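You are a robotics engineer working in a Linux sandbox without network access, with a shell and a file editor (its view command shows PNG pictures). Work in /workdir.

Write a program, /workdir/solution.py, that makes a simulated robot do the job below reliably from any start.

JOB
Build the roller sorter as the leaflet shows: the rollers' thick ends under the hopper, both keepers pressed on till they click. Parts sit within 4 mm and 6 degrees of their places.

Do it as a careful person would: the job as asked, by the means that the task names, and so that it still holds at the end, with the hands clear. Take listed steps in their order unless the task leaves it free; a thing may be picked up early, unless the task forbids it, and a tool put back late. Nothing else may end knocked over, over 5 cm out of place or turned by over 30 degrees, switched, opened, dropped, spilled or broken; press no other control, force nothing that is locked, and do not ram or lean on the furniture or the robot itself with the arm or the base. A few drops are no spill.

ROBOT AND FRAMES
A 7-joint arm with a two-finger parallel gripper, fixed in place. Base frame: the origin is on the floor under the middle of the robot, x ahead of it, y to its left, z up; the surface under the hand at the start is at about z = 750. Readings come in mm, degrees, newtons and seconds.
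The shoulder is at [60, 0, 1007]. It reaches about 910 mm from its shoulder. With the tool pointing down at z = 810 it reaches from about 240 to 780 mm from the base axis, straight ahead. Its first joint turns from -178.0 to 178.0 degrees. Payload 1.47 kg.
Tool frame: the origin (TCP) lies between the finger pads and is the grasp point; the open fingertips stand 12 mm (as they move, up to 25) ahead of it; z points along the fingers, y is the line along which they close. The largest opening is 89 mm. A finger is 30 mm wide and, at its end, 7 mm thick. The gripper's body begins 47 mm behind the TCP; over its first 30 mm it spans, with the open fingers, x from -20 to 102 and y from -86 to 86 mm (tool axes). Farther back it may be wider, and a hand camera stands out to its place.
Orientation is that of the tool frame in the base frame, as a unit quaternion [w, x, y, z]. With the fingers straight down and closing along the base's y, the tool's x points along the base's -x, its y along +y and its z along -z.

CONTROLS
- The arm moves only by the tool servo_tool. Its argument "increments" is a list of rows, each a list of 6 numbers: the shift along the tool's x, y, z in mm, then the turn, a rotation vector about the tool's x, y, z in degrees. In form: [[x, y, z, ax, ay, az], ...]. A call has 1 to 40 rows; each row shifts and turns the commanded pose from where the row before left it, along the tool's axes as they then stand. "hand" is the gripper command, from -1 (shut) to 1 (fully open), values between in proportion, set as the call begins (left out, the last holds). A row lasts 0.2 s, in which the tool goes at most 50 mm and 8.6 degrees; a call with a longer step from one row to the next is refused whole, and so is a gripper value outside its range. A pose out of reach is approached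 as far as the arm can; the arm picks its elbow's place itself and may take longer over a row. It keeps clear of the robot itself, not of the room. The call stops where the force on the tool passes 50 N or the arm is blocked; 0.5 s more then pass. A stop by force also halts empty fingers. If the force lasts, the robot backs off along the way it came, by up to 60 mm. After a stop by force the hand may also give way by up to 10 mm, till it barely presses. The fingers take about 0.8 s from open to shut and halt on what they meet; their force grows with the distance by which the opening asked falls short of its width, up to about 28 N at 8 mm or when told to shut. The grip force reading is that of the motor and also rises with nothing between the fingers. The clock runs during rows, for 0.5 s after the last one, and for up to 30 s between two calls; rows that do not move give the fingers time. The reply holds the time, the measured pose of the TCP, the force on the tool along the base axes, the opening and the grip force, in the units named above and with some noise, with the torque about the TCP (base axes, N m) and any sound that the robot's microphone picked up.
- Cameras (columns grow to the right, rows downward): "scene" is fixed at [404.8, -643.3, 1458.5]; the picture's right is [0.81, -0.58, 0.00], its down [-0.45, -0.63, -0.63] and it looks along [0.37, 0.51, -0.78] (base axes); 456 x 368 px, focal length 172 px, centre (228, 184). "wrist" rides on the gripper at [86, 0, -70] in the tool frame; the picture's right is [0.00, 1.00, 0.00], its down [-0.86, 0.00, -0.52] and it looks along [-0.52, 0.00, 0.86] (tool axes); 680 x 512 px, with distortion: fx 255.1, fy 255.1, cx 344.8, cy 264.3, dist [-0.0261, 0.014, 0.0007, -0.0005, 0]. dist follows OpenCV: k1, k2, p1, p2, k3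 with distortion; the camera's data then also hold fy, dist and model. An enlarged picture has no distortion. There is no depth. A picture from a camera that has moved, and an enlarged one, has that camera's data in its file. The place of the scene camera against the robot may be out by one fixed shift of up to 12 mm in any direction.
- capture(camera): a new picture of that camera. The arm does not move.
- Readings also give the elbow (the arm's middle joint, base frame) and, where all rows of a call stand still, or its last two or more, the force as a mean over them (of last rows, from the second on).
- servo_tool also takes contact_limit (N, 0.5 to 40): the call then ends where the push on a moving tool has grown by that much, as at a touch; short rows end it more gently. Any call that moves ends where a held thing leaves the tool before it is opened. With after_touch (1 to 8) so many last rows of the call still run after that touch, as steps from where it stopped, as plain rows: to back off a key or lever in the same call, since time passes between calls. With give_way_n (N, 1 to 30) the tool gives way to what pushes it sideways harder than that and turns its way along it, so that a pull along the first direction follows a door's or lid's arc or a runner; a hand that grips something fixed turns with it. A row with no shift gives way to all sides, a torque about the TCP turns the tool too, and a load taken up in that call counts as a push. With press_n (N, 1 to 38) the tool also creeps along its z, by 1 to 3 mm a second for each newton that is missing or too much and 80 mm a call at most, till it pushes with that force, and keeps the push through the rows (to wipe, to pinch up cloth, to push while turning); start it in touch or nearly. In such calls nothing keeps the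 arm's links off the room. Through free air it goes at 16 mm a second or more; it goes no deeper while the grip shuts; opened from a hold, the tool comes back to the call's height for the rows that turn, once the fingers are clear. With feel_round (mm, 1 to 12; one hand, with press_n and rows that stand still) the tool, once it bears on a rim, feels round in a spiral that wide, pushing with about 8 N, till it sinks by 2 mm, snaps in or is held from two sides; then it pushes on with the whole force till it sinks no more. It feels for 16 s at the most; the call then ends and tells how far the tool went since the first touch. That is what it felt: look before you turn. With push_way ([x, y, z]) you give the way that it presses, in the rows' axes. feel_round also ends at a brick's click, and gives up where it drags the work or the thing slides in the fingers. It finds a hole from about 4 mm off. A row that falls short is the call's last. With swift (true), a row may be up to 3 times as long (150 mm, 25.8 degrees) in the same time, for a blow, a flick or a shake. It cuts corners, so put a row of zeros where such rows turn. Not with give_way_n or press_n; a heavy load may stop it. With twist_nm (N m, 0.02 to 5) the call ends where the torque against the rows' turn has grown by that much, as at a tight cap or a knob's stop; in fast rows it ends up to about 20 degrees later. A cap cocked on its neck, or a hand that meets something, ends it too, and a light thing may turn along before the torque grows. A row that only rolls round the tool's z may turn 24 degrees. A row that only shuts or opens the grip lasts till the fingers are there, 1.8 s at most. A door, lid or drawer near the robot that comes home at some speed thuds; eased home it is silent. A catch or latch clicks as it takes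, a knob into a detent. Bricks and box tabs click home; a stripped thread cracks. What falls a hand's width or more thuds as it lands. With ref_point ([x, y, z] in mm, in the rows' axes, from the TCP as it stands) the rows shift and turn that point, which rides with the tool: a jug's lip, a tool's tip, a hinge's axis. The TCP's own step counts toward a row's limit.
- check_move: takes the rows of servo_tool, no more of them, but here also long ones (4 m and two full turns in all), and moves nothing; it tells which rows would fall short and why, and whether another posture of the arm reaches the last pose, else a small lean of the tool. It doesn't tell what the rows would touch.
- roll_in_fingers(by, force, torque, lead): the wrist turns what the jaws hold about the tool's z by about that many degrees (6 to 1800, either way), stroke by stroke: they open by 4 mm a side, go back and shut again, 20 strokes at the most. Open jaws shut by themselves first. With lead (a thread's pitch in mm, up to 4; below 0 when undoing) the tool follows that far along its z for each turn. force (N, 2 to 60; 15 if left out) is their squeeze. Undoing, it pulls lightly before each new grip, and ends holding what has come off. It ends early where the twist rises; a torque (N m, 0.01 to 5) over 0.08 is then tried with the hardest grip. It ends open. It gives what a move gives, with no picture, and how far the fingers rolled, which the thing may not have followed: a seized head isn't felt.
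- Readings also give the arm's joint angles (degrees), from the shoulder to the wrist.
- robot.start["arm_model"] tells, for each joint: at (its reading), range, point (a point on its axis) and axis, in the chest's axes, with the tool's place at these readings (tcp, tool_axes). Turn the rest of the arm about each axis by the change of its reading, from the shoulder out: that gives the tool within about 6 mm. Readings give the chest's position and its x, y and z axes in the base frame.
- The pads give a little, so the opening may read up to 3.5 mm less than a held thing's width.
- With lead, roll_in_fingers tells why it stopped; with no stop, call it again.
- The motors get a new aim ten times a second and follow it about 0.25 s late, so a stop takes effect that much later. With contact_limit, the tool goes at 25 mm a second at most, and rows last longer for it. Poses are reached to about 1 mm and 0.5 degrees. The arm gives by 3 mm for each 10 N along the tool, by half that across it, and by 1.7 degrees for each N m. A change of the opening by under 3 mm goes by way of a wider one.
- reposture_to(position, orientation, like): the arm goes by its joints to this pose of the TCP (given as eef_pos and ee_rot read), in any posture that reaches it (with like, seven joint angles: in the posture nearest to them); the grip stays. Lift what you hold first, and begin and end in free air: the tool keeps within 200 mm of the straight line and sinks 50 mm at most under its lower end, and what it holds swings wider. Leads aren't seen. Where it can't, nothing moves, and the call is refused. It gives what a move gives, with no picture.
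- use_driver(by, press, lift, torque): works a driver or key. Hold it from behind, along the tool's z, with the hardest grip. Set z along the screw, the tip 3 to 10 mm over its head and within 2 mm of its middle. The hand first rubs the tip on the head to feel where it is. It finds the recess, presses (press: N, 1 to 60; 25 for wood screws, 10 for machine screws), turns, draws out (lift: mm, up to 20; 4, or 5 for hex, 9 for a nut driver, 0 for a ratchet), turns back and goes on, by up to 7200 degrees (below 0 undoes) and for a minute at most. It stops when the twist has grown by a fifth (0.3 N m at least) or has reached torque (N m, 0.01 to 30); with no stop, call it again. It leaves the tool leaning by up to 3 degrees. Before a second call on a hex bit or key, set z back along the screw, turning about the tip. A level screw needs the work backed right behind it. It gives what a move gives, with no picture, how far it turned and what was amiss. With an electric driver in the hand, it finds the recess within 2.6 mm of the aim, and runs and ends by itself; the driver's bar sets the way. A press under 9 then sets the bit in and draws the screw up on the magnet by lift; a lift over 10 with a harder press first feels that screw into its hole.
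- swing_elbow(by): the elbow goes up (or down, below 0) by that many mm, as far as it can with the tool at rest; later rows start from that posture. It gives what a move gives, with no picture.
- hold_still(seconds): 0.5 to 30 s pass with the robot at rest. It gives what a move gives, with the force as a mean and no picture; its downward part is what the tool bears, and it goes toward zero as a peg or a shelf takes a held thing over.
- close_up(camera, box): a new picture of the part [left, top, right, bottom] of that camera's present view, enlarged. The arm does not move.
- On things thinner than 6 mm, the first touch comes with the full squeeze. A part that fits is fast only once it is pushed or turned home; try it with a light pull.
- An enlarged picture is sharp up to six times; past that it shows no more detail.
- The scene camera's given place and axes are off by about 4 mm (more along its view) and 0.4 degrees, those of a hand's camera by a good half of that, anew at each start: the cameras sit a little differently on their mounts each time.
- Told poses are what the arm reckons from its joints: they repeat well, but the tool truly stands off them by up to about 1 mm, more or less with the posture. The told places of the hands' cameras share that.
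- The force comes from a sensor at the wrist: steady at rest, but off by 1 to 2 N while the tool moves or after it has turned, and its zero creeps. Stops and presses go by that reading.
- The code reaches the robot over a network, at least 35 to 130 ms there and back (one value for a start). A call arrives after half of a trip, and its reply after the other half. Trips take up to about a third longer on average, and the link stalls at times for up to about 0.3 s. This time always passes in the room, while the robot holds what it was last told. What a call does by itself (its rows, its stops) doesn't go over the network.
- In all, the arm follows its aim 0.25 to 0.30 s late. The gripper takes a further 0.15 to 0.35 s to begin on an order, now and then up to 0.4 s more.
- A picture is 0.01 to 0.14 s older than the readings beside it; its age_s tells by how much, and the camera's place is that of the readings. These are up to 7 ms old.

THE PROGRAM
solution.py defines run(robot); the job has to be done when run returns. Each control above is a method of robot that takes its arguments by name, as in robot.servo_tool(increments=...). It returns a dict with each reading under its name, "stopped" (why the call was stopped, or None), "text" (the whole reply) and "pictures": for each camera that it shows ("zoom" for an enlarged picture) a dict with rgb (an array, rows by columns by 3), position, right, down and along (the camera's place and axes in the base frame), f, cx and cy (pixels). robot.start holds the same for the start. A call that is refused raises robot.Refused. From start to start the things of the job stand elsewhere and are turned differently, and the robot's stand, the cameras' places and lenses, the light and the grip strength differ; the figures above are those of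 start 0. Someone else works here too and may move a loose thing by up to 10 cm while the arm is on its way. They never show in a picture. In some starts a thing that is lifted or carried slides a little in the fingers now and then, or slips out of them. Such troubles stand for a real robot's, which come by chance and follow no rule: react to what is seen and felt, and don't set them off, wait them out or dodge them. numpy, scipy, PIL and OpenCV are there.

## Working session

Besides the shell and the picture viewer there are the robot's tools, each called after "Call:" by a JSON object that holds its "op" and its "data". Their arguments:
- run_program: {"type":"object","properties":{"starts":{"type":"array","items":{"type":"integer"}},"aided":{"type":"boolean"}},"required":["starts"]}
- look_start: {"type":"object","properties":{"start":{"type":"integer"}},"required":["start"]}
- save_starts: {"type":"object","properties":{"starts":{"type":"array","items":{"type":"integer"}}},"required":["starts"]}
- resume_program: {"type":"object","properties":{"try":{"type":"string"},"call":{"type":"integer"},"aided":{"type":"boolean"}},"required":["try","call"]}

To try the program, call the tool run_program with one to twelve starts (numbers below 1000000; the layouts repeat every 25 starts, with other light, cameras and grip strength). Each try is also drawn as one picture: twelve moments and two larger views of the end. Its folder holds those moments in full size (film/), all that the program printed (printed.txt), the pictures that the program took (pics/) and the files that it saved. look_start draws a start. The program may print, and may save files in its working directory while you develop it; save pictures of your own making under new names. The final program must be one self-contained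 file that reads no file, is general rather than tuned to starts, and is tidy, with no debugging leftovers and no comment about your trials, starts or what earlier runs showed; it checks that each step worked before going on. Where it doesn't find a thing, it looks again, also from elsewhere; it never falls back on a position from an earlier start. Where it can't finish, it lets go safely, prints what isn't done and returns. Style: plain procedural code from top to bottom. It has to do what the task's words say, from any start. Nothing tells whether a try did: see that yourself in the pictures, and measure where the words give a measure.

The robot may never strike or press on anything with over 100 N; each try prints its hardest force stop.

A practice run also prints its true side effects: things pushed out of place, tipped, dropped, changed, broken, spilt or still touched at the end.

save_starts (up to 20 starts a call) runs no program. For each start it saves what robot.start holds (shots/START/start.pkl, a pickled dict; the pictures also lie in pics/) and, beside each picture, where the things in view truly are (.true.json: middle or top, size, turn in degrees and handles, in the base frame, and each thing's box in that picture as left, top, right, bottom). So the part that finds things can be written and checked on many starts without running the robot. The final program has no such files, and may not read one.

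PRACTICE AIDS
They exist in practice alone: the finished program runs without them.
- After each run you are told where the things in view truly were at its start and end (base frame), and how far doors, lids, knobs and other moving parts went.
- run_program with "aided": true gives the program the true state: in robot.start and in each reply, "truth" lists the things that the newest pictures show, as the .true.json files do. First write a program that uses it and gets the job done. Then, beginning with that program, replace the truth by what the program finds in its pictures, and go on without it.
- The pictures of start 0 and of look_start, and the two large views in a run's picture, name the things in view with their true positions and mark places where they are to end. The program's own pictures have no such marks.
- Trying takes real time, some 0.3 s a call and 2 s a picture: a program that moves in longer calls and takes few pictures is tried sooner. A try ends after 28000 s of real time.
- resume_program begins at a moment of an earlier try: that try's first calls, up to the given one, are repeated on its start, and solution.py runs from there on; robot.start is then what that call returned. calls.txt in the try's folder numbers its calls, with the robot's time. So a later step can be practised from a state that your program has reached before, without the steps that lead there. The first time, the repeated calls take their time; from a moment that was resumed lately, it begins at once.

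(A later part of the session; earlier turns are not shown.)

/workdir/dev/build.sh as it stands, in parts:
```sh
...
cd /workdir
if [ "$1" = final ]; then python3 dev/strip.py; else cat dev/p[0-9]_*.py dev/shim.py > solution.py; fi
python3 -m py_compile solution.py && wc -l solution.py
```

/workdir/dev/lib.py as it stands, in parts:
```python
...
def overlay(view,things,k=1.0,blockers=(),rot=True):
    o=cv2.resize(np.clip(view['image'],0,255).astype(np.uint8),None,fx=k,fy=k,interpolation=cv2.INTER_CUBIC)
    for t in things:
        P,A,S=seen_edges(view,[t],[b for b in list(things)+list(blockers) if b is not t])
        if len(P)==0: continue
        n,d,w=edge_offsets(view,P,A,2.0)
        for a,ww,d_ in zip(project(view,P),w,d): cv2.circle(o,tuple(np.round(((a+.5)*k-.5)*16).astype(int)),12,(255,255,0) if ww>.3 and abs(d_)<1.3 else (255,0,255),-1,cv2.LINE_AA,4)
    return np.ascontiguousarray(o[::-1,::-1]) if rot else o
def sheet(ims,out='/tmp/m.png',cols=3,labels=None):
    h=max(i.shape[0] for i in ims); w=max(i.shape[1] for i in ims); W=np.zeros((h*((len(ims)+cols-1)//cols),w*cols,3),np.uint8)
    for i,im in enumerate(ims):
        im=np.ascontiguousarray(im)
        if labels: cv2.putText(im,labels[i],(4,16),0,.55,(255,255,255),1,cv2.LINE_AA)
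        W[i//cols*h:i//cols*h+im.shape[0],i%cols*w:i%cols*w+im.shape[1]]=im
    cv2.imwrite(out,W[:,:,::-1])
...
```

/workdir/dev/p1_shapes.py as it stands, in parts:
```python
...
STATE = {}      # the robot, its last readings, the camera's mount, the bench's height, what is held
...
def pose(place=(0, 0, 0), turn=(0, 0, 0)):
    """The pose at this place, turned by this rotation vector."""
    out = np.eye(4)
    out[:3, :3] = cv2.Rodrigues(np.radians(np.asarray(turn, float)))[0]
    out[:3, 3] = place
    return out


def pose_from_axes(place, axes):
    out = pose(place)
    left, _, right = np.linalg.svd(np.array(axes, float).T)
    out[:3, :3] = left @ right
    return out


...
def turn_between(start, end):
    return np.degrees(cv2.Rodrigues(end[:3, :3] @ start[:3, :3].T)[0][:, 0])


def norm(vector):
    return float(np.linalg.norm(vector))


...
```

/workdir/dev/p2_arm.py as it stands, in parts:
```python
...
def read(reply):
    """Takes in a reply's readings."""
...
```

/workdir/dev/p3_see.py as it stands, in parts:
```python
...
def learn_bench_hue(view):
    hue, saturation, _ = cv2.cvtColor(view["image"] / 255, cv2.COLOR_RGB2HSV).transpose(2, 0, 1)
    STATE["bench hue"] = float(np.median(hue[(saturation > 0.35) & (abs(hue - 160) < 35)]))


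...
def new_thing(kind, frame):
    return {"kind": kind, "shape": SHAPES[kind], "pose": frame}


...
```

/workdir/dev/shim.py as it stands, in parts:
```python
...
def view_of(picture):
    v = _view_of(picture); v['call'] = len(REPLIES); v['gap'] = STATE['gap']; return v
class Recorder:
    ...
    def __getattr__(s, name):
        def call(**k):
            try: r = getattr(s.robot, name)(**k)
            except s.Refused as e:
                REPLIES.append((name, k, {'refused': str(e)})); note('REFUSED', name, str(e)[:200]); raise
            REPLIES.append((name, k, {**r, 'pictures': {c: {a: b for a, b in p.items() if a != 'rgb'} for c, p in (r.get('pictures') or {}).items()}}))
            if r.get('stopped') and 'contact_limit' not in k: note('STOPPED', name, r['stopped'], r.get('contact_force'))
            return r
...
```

View /workdir/runs/007_start100/film.png

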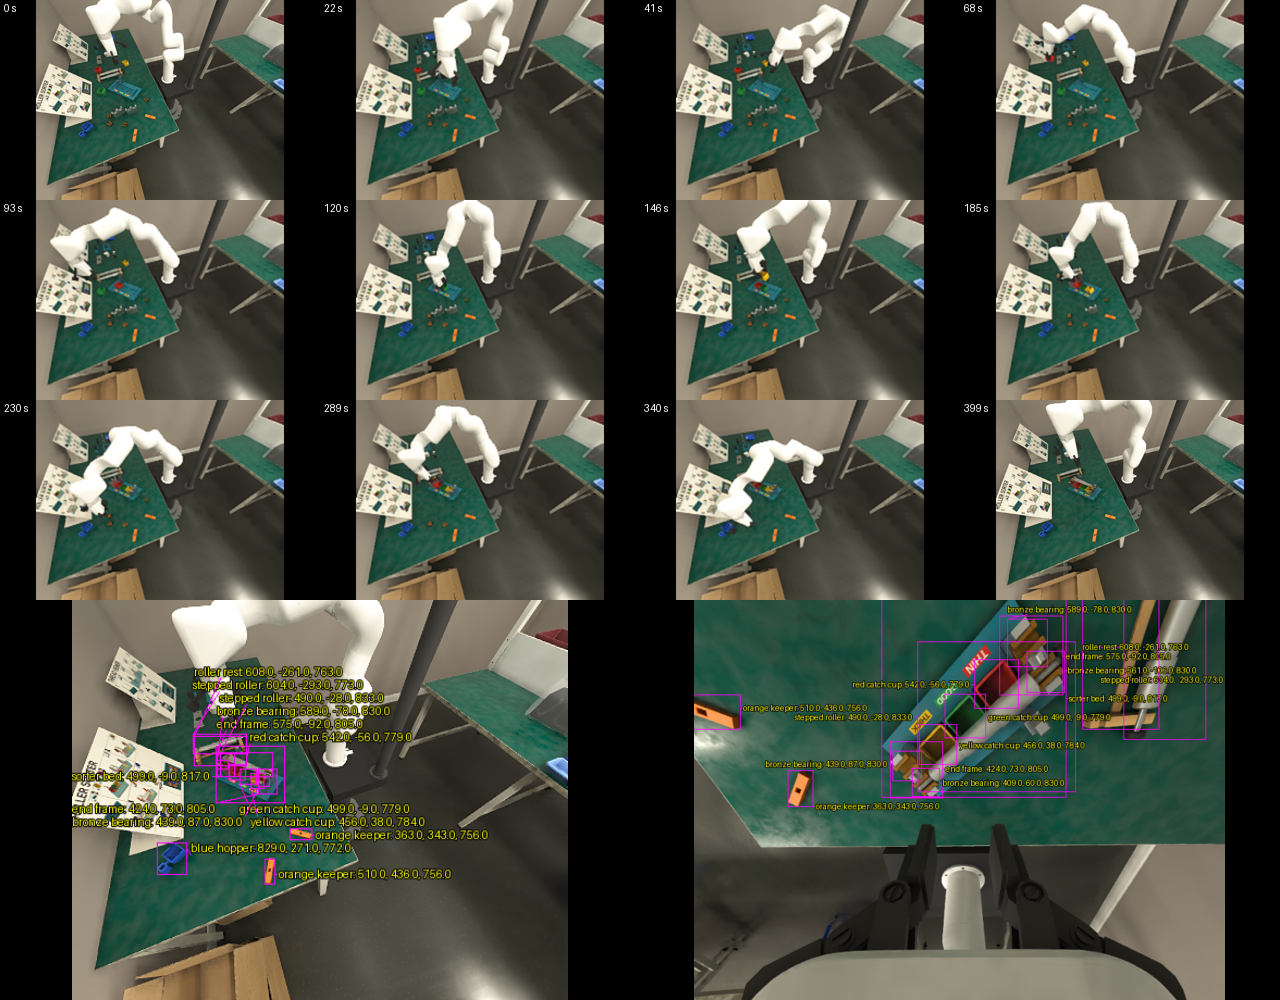

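```bash
cd /workdir; cat >> dev/lib.py <<'E'
def note(*a): pass
def load_log(run):
    d=glob.glob(f'/workdir/runs/{run}*')[0]; L=pickle.load(open(d+'/log.pkl','rb')); L['dir']=d; return L
def picture_of(L,call):
    name,k,r=L['replies'][call-1]; c=list(r['pictures'])[0]
    return dict(r['pictures'][c],rgb=cv2.imread(f"{L['dir']}/pics/{call:03d}_{c}.png")[:,:,::-1])
def shot(L,i):
    s=L['shots'][i]; STATE.update(mount=np.eye(4),gap=s['gap'],tool=s['tool'],bench=750.)
    learn_bench_hue(view_of(L['start']['pictures']['wrist']))
    v=view_of(picture_of(L,s['call'])); v['camera']=s['camera']
    return v,[new_thing(*t) for t in s['things']],[new_thing(*t) for t in s['all']]
E
cat > dev/show.py <<'E'
exec(open('/workdir/dev/lib.py').read())
L=load_log(sys.argv[1]); ims=[]; lab=[]; k=float(os.environ.get('K',1))
for a in sys.argv[2:]:
    if a[0]=='c': ims.append(cv2.resize(np.ascontiguousarray(picture_of(L,int(a[1:]))['rgb'][::-1,::-1]),None,fx=k,fy=k)); lab.append(a); continue
    v,th,al=shot(L,int(a)); ims.append(overlay(v,th,k,al)); lab.append(f"#{a} {L['shots'][int(a)]['tag']}")
sheet(ims,cols=int(os.environ.get('C',3)),labels=lab)
E
python3 dev/show.py 007 21 25 36 47 95 130
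```

```text
[ WARN:0@1.368] global loadsave.cpp:275 findDecoder imread_('/workdir/runs/007_start100/pics/040_zoom.png'): can't open/read file: check file path/integrity
Traceback (most recent call last):
  File "/workdir/dev/show.py", line 5, in <module>
    v,th,al=shot(L,int(a)); ims.append(overlay(v,th,k,al)); lab.append(f"#{a} {L['shots'][int(a)]['tag']}")
            ~~~~^^^^^^^^^^
  File "<string>", line 37, in shot
  File "<string>", line 33, in picture_of
TypeError: 'NoneType' object is not subscriptable
```

View /tmp/m.png

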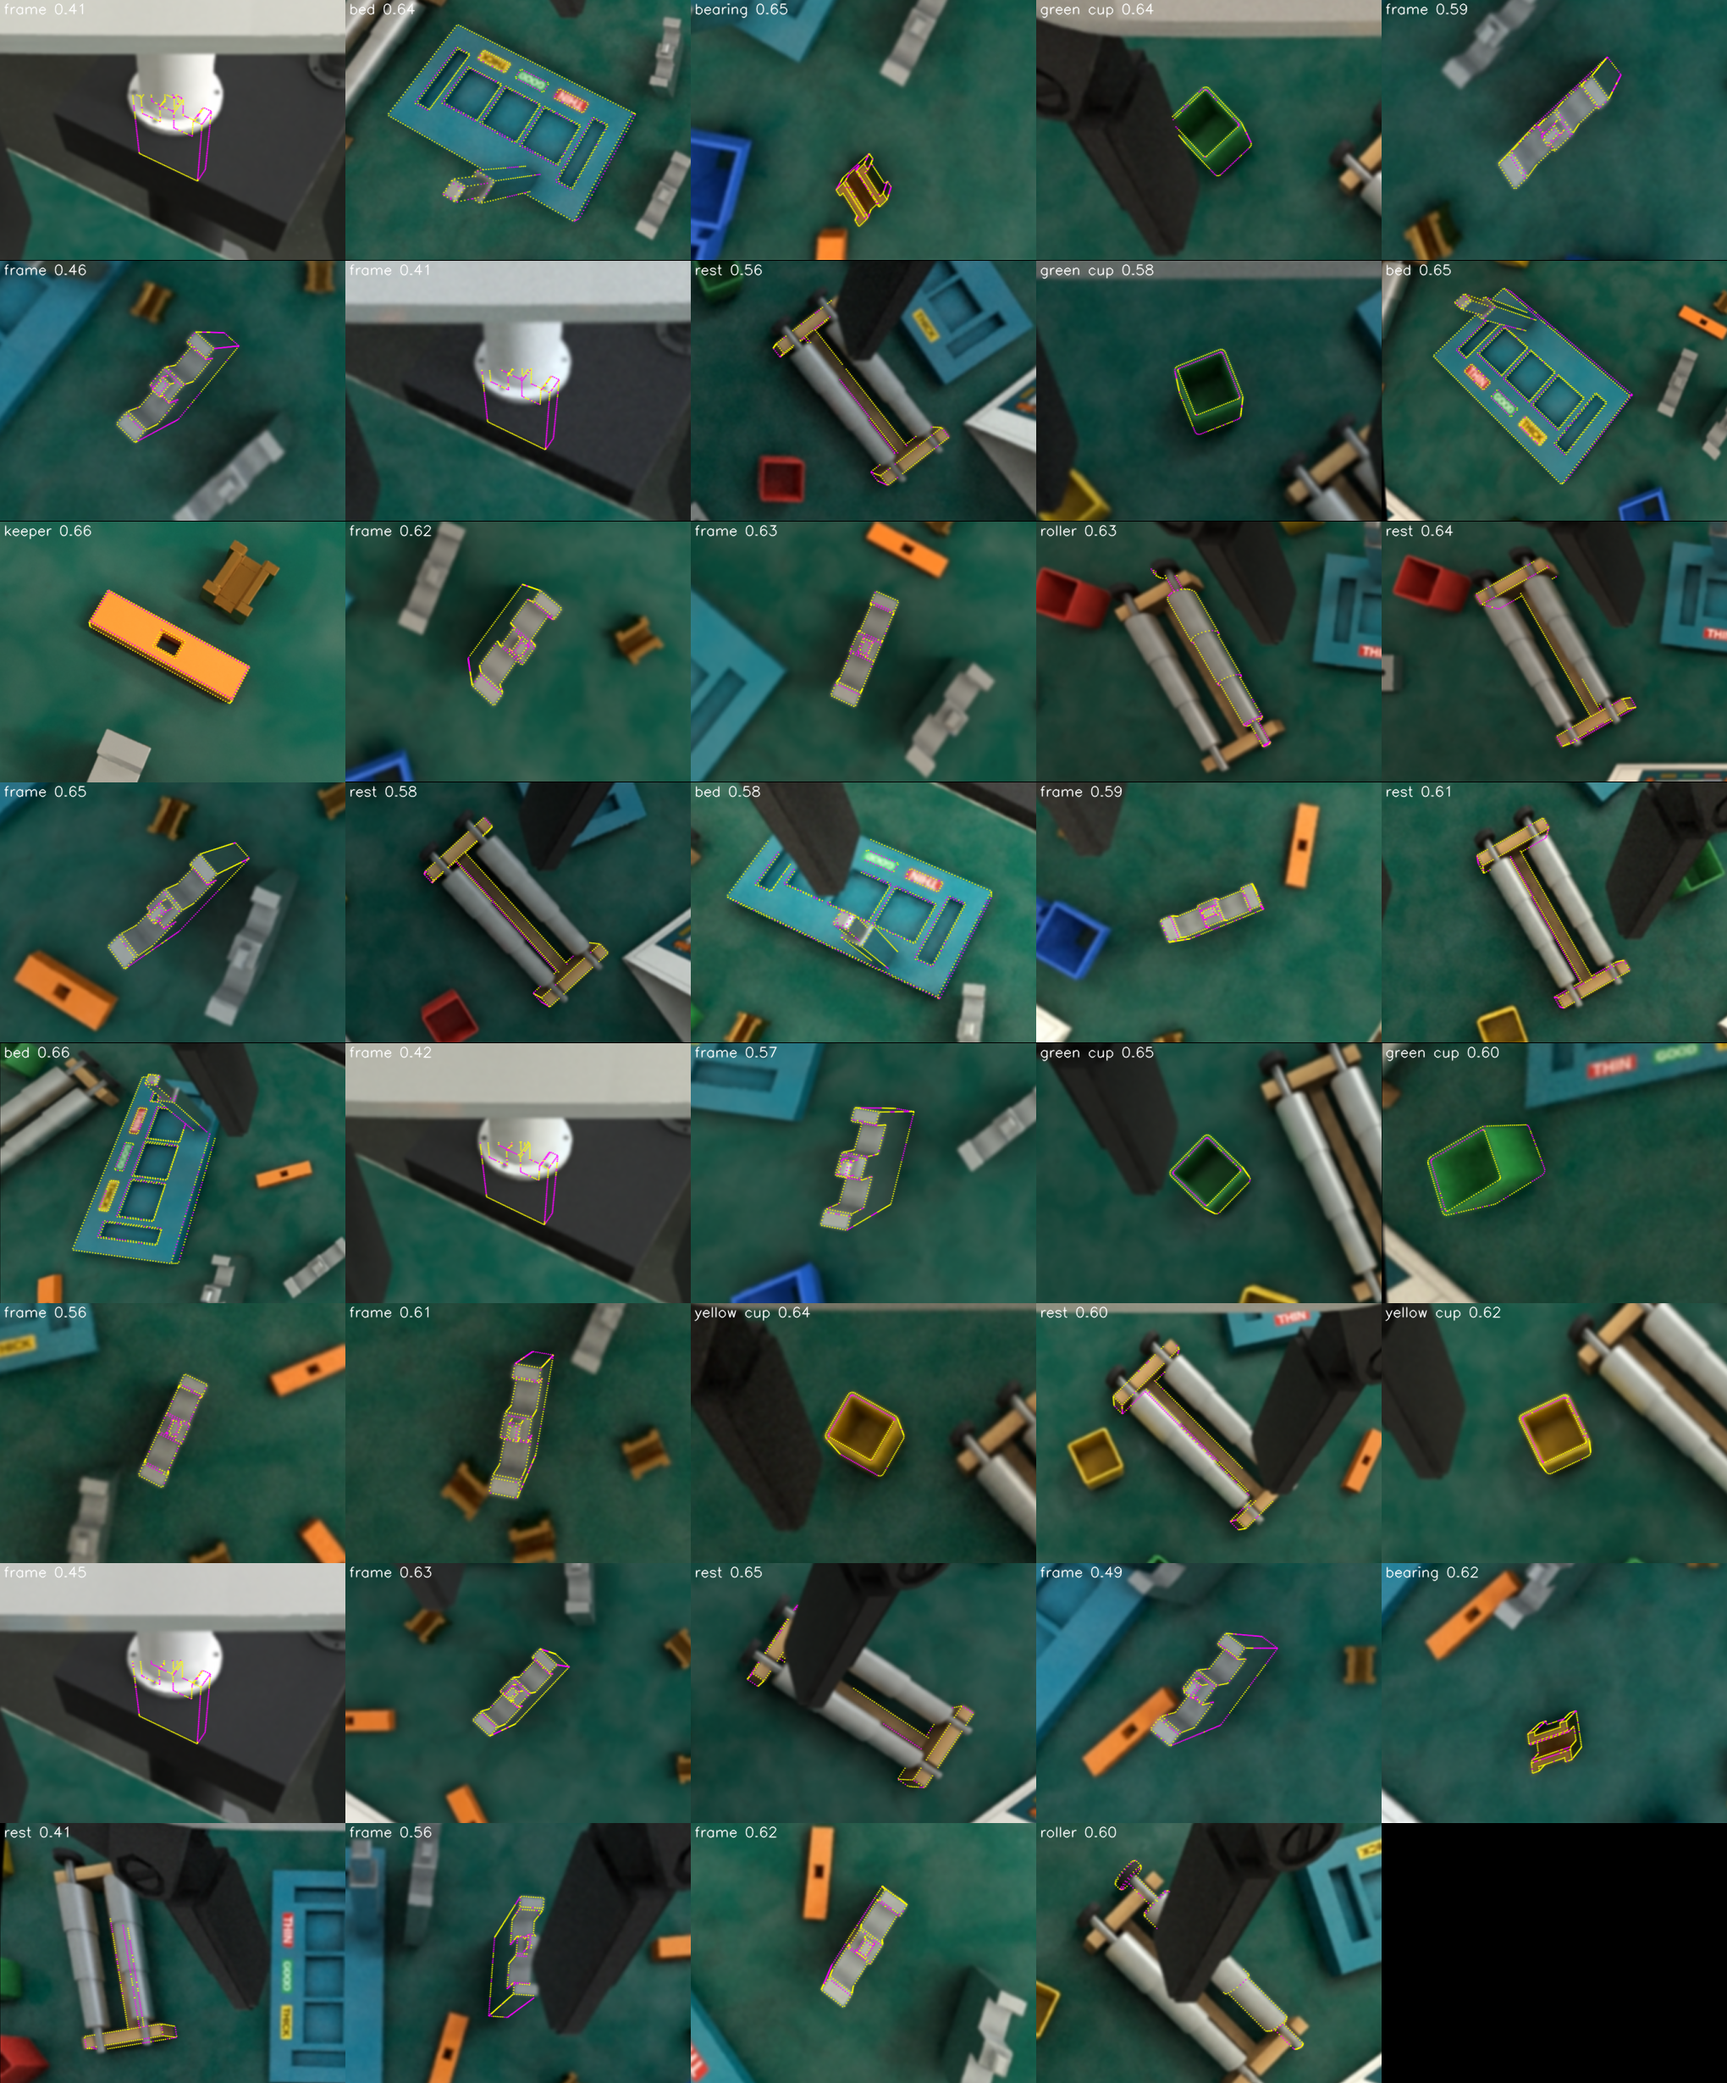

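```bash
cd /workdir; ls runs/007_start100/pics | grep png | tr '\n' ' '; ls -la runs/007_start100; du -sh runs/007_start100
```

```text
000_scene.png 000_wrist.png 002_wrist.png 003_zoom.png 005_zoom.png 006_zoom.png 007_zoom.png 009_zoom.png 010_zoom.png 011_zoom.png 012_zoom.png 013_zoom.png 014_zoom.png 015_zoom.png 017_zoom.png 019_wrist.png 020_zoom.png 021_zoom.png 024_wrist.png 025_zoom.png 027_wrist.png 028_zoom.png 032_wrist.png 033_zoom.png 036_wrist.png 038_zoom.png 041_zoom.png 043_zoom.png 046_zoom.png 049_zoom.png 060_wrist.png 061_zoom.png 064_zoom.png 066_zoom.png 068_zoom.png 073_zoom.png 077_zoom.png 082_zoom.png 093_wrist.png 094_zoom.png 097_zoom.png 099_zoom.png 103_zoom.png 106_zoom.png 111_zoom.png 122_wrist.png 123_zoom.png 125_zoom.png 127_zoom.png 131_zoom.png 134_zoom.png 136_zoom.png 147_wrist.png 148_zoom.png 150_zoom.png 152_zoom.png 154_zoom.png 159_zoom.png 162_zoom.png 167_zoom.png 177_wrist.png 178_zoom.png 180_zoom.png 182_zoom.png 186_zoom.png 189_zoom.png 193_zoom.png 204_wrist.png 205_zoom.png 207_zoom.png 209_zoom.png 211_zoom.png 216_zoom.png 219_zoom.png 223_zoom.png 233_wrist.png 234_zoom.png 236_zoom.png 238_zoom.png 240_zoom.png 245_zoom.png 248_zoom.png 252_zoom.png 262_wrist.png 263_zoom.png 265_zoom.png 267_zoom.png 269_zoom.png 273_zoom.png 276_zoom.png 280_zoom.png 290_wrist.png 291_zoom.png 293_zoom.png 296_zoom.png 300_zoom.png 304_zoom.png 314_wrist.png 315_zoom.png 317_zoom.png 319_zoom.png 321_zoom.png 325_zoom.png 328_zoom.png total 4252
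drwxr-xr-x  4 agent agent    4096 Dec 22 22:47 .
drwxr-xr-x 19 agent agent    4096 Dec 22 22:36 ..
-rw-r--r--  1 agent agent    6330 Jan  1  1970 calls.txt
drwxr-xr-x  2 agent agent    4096 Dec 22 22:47 film
-rw-r--r--  1 agent agent 1292195 Jan  1  1970 film.png
-rw-r--r--  1 agent agent 2928326 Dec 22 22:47 log.pkl
-rw-r--r--  1 agent agent   21115 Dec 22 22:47 notes.txt
drwxr-xr-x  2 agent agent   12288 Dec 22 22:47 pics
-rw-r--r--  1 agent agent      34 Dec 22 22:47 printed.txt
-rw-r--r--  1 agent agent   68948 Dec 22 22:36 solution.py
60M	runs/007_start100
```

```bash
cd /workdir; python3 - <<'E'
s=open('dev/shim.py').read()
s=s.replace("""{c: {a: b for a, b in p.items() if a != 'rgb'} for c""","""{c: {**p, 'rgb': cv2.imencode('.jpg', np.ascontiguousarray(p['rgb']), [cv2.IMWRITE_JPEG_QUALITY, 96, cv2.IMWRITE_JPEG_SAMPLING_FACTOR, cv2.IMWRITE_JPEG_SAMPLING_FACTOR_444])[1]} for c""")
open('dev/shim.py','w').write(s)
s=open('dev/lib.py').read()
s=s.replace('''    return dict(r['pictures'][c],rgb=cv2.imread(f"{L['dir']}/pics/{call:03d}_{c}.png")[:,:,::-1])
''','''    p=r['pictures'][c]
    if 'rgb' in p: return dict(p,rgb=cv2.imdecode(p['rgb'],1))
    import json
    for f in glob.glob(f"{L['dir']}/pics/*_{c}.json"):
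        j=json.load(open(f))
        if 'position' in j and norm(np.array(j['position'])-p['position'])<.06 and abs(j['f']-p['f'])<.06 and abs(j['cx']-p['cx'])<.06: return dict(p,rgb=cv2.imread(f[:-4]+'png')[:,:,::-1])
    return dict(p,rgb=np.zeros((512,680,3),np.uint8))
''')
open('dev/lib.py','w').write(s)
E
python3 dev/show.py 007 21 25 36 47 95 130
```

```text
(no output)
```

View /tmp/m.png

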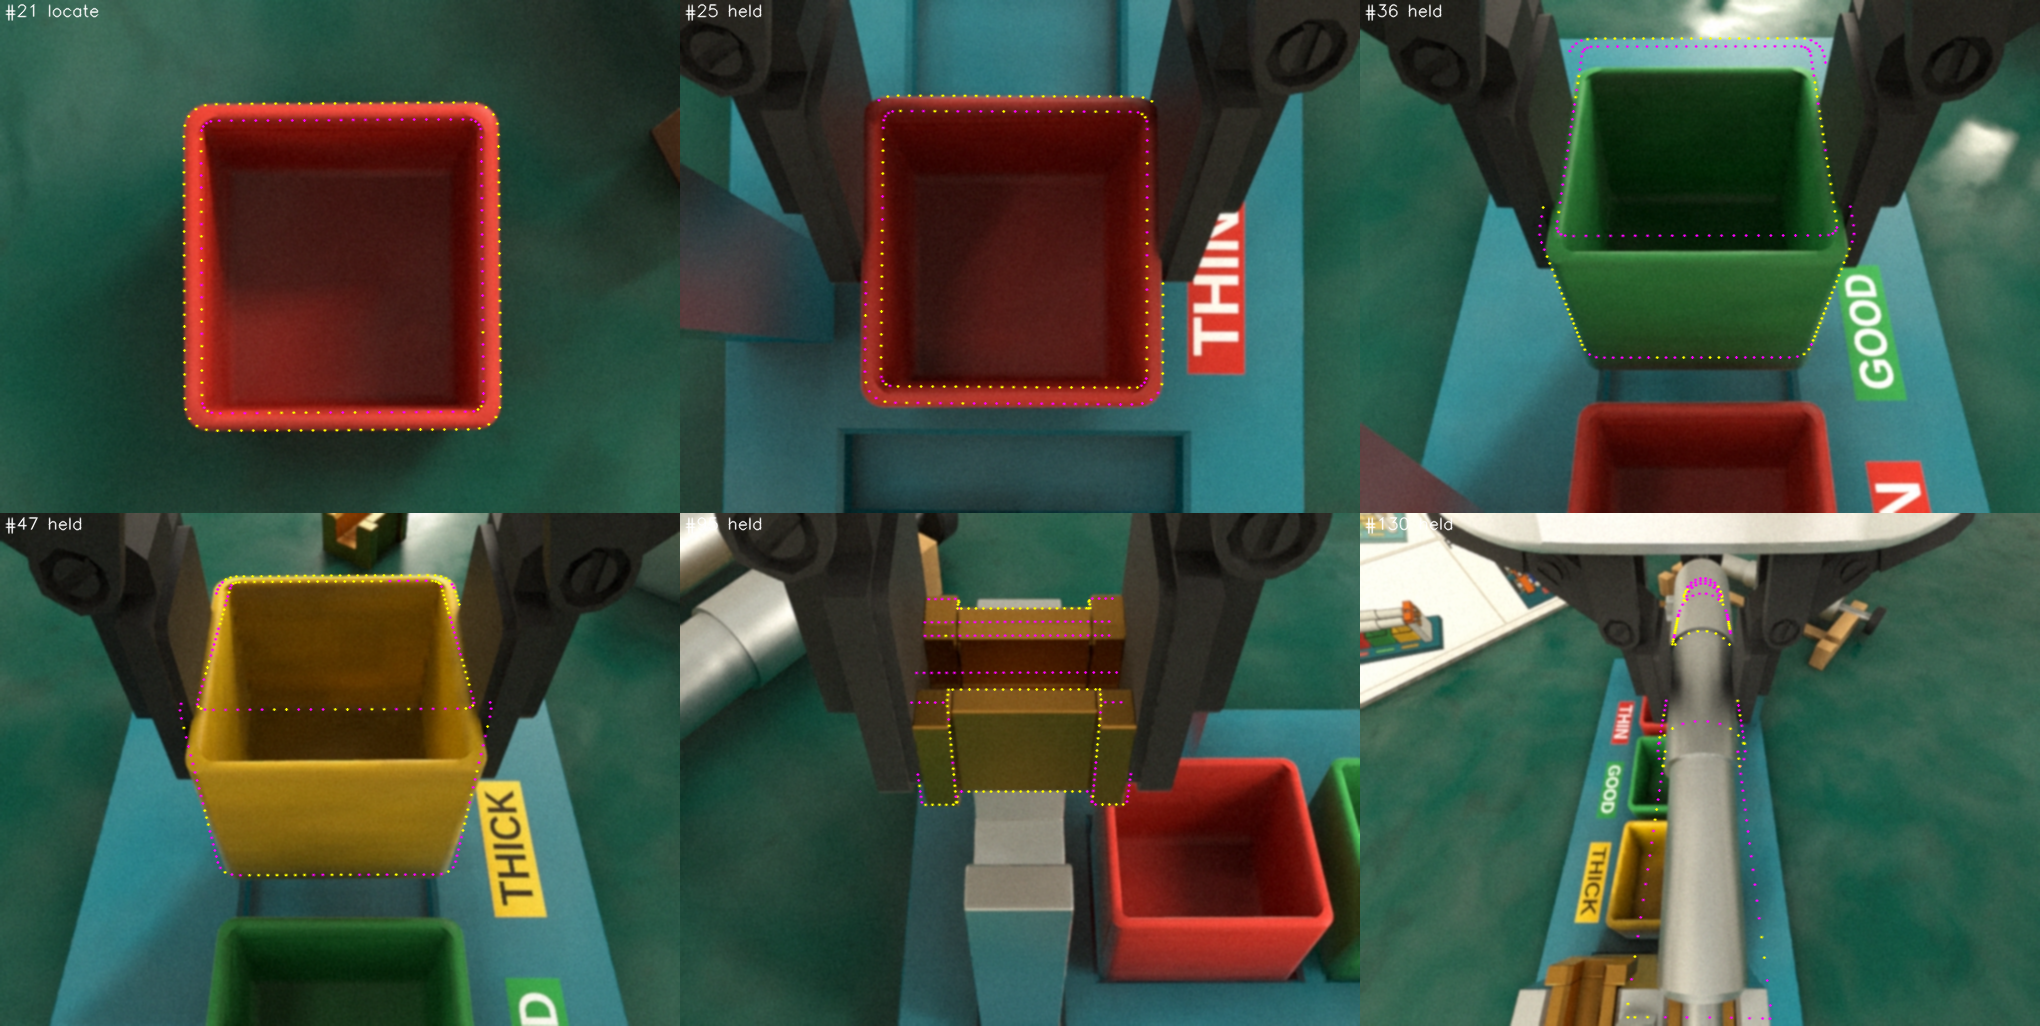

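```bash
cd /workdir; cat > /tmp/t4.py <<'E'
exec(open('/workdir/dev/lib.py').read())
L=load_log('007'); aim=None; n=0
for i,(name,k,r) in enumerate(L['replies']):
    if 'eef_pos' not in r: continue
    read(r); T=STATE['tool']
    if name=='reposture_to':
        w,x,y,z=k['orientation']; aim=pose_from_axes(k['position'],Rotation.from_quat([x,y,z,w]).as_matrix().T); d=np.zeros(3)
    else:
        a0=aim
        for row in k['increments']: aim=aim@pose(row[:3],row[3:])
        d=aim[:3,3]-a0[:3,3]
    if 118<i<212: print(i+1,name[:5],d.round(1),'err',T[:3,3]-aim[:3,3],turn_between(aim,T),'S' if r['stopped'] else '','P' if 'press_n' in k else '')
    if r['stopped'] or 'press_n' in k: aim=T
print(L['replies'][130][2]['text']); print(L['replies'][131][2]['text'][:600]); print(L['replies'][131][2].keys())
E
python3 /tmp/t4.py
```

```text
120 repos [0. 0. 0.] err [-0.04 -0.29  0.13] [ 0.01 -0.19  0.04]  
121 servo [  -0.    -0.  -109.7] err [ 0.36 -0.09 -0.02] [ 0.01 -0.19  0.04]  
124 servo [  0.7  -0.9 -21.1] err [ 0.21 -0.54  0.45] [-0.02  0.06  0.12]  
126 servo [-0.7  0.7 -0.8] err [-0.3   0.29  0.25] [ 0.22 -0.21 -0.14]  
128 servo [ 0.3 -0.7  0.4] err [-0.33  0.01  0.06] [ 0.19 -0.01  0.1 ]  
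130 servo [-0.2  0.4 -0.2] err [-0.13 -0.41  0.02] [ 0.16 -0.21 -0.18]  
131 servo [ -0.2   0.4 -24. ] err [ 0.26 -0.24 18.48] [ 0.09 -0.32 -0.2 ] S 
132 servo [0. 0. 0.] err [ 0.2 -0.6 -8.5] [ 0.15 -0.07 -0.11]  P
134 servo [0. 0. 0.] err [ 0.1 -0.1  0. ] [0. 0. 0.]  
135 servo [ 0. -0. 50.] err [-0.4  0.4 -8.6] [-0.51  0.05  0.  ]  
137 servo [-0.  -0.2 24. ] err [-0.48  0.81 -7.77] [-0.51  0.05  0.  ]  
138 repos [0. 0. 0.] err [0.18 0.01 0.03] [-0.16 -0.21 -0.17]  
139 servo [ 0.   0.  -8.6] err [-0.22 -0.29  0.13] [-0.16 -0.21 -0.06]  
141 servo [0. 0. 0.] err [-0.42  0.11  0.13] [-0.16 -0.21 -0.06]  
142 servo [0.2 0.1 0. ] err [-0.63 -0.02  0.13] [-0.19 -0.21 -0.13]  
143 servo [  0.   -0.  -65.1] err [-0.63 -0.01  0.45] [-0.2  -0.1  -0.12]  
144 servo [0. 0. 0.] err [-0.53 -0.11  0.65] [-0.2  -0.1  -0.12]  
145 servo [ 0.  0. 30.] err [-0.23  0.09  0.65] [-0.2  -0.1  -0.12]  
146 servo [-0.   0.  43.7] err [-0.33 -0.52  0.43] [-0.2  -0.1  -0.12]  
147 repos [0. 0. 0.] err [ 0.07 -0.55  0.23] [-0.02 -0.13 -0.15]  
148 servo [ -0.    0.  -31.2] err [-0.33  0.35  0.21] [-0.02 -0.13 -0.15]  
151 servo [  1.2  -1.2 -19.4] err [ 0.06  0.97 -0.01] [-0.03  0.01 -0.15]  
153 servo [-0.8 -1.2  0.3] err [ 0.47  1.16 -0.5 ] [-0.11  0.31 -0.29]  
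155 servo [ -0.2  -0.1 -23.7] err [0.29 1.22 8.96] [-0.11  0.13 -0.25] S 
156 servo [0. 0. 0.] err [0.5 0.3 0. ] [ 0.04 -0.11 -0.11]  P
158 servo [0. 0. 0.] err [-0.2 -0.1  0. ] [0.11 0.04 0.11]  
159 servo [-0.1 -0.  50. ] err [-1.1  -1.66 -5.8 ] [ 0.   -0.    0.11]  
161 servo [-0.  -0.  20.8] err [-1.5  -0.96 -6.37] [-0.04  0.11  0.26]  
162 repos [0. 0. 0.] err [0.18 0.48 0.43] [-0.01 -0.23  0.09]  
163 servo [ -0.   -0.  -57.6] err [ 0.19 -0.02  0.21] [-0.01 -0.11  0.09]  
165 servo [0. 0. 0.] err [ 0.09 -0.32  0.11] [-0.12 -0.11  0.09]  
166 servo [ 0.3 -0.6  0. ] err [-0.25  0.25  0.11] [-0.12 -0.11 -0.04]  
167 servo [  0.    0.  -65.3] err [0.05 0.15 0.51] [-0.12 -0.11 -0.04]  
168 servo [0. 0. 0.] err [0.05 0.25 0.61] [-0.12 -0.11 -0.04]  
169 servo [-0. -0. 30.] err [-0.15 -0.05  0.51] [-0.12 -0.11 -0.04]  
170 servo [ -0.   -0.  132.9] err [-0.05 -0.15  0.73] [-0.11  0.01 -0.04]  
171 repos [0. 0. 0.] err [ 0.1  -0.28 -0.27] [0.1  0.19 0.  ]  
172 servo [  0.   -0.  -50.7] err [ 0.5  -0.08  0.35] [ 0.08 -0.07  0.  ]  
175 servo [ -0.3  -0.7 -17.6] err [-0.12 -0.03 -0.35] [0.16 0.02 0.04]  
177 servo [0.6 0.3 0.9] err [ 0.01 -0.51 -0.43] [0.24 0.01 0.07]  
179 servo [-0.4  0.6 -0.1] err [-0.1   0.08 -0.41] [-0.04  0.1  -0.01]  
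181 servo [ 0.2 -0.7  0.3] err [-0.48 -0.13  0.06] [-0.19  0.19 -0.03]  
182 servo [  0.4   0.2 -32.5] err [-0.16 -0.55  7.75] [ 0.17 -0.    0.05] S 
183 servo [0. 0. 0.] err [ 0.5 -0.4 -0.1] [ 0.19 -0.17 -0.11]  P
185 servo [0. 0. 0.] err [-0.1  0.1  0.1] [ 0.15 -0.07 -0.  ]  
186 servo [-0.1 -0.2 50. ] err [-0.95  0.57 -8.3 ] [-0.44  0.2   0.  ]  
188 servo [-0.2 -0.4 50.4] err [-0.88  0.76 -9.17] [-0.44  0.2   0.  ]  
189 repos [0. 0. 0.] err [-0.26  0.53 -0.27] [-0.01  0.11  0.27]  
190 servo [ -0.    0.  -97.6] err [-0.56  0.02 -0.35] [-0.01  0.23  0.27]  
192 servo [0. 0. 0.] err [-0.76  0.12 -0.15] [0.11 0.12 0.27]  
193 servo [0.4 0.6 0. ] err [0.48 0.27 0.05] [0.11 0.12 0.35]  
194 servo [ -0.    0.  -65.3] err [-0.12 -0.03  0.83] [-0.01  0.23  0.35]  
195 servo [0. 0. 0.] err [-0.22 -0.03  0.63] [-0.01  0.23  0.  ]  
196 servo [ 0. -0. 30.] err [-0.42  0.07  1.33] [0.11 0.12 0.12]  
197 servo [ 0.  -0.  92.9] err [-0.42  0.07  0.73] [-0.01  0.23  0.  ]  
198 repos [0. 0. 0.] err [ 0.52 -0.73  0.03] [-0.01  0.14 -0.14]  
199 servo [ -0.    0.  -10.3] err [-0.08 -0.43  0.07] [-0.03 -0.12 -0.03]  
202 servo [  2.    0.6 -20.2] err [0.41 0.37 0.07] [ 0.07 -0.21 -0.22]  
204 servo [0.9 0.6 2.1] err [0.06 0.34 0.11] [ 0.03 -0.19  0.24]  
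206 servo [0.4 0.4 0.1] err [-0.69 -0.24 -1.03] [-0.21  0.27  0.08]  
208 servo [0.8 0.7 1.3] err [ 0.27 -0.17  0.3 ] [ 0.17 -0.1   0.02]  
209 servo [ -1.   -0.1 -33.3] err [ 0.92 -0.5  21.04] [ 0.52 -0.72  0.13] S 
210 servo [0. 0. 0.] err [ 0.7 -0.6 -1. ] [-0.03  0.11  0.1 ]  P
212 servo [0. 0. 0.] err [ 0.4 -0.1 -0.4] [0. 0. 0.]  
time: 185.4
eef_pos: [574.9, -91.1, 843.6]
ee_rot: [0.003, 0.932, 0.363, -0.004]
contact_force: [-0.3, 0.0, -3.3]
torque: [0.0, -0.05, 0.01]
grip_width: 20.1
grasp_force: 27.6
joint angles: [-7.6, 18.8, -2.4, 114.1, 0.4, 47.2, -52.7]
elbow: [202.9, -21.0, 1267.0]
joints allow a turn about the tool's z of: [260.0, -130.0]
chest position: [0.2, -0.1, 1007.0]
chest axes: [[1.0, 0.0, -0.0001], [0.0, 1.0, 0.0], [0.0001, 0.0, 1.0]]
stopped in row 9: the force on the tool changed by as much as was asked; the commanded pose now lies on the row's line, as far along as the tool got
time: 187.1
eef_pos: [575.1, -91.7, 835.1]
ee_rot: [0.002, 0.932, 0.362, -0.003]
contact_force: [-7.3, 0.5, 13.1]
mean force: [-5.05, 0.41, 7.44]
torque: [0.26, 0.1, -0.01]
grip_width: 20.1
grasp_force: 28.0
joint angles: [-7.8, 19.8, -2.3, 114.4, 0.5, 46.0, -52.8]
elbow: [207.0, -22.2, 1264.9]
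joints allow a turn about the tool's z of: [260.0, -130.0]
chest position: [-0.3, -0.1, 1007.0]
chest axes: [[1.0, 0.0, 0.0004], [0.0, 1.0, -0.0001], [-0.0004, 0.0001, 1.0]]
dict_keys(['stopped', 'text', 'time', 'eef_pos', 'ee_rot', 'contact_force', 'mean force', 'torque', 'grip_width', 'grasp_force', 'joint angles', 'elbow', "joints allow a turn about the tool's z of", 'chest position', 'chest axes', 'truth', 'pictures'])
```

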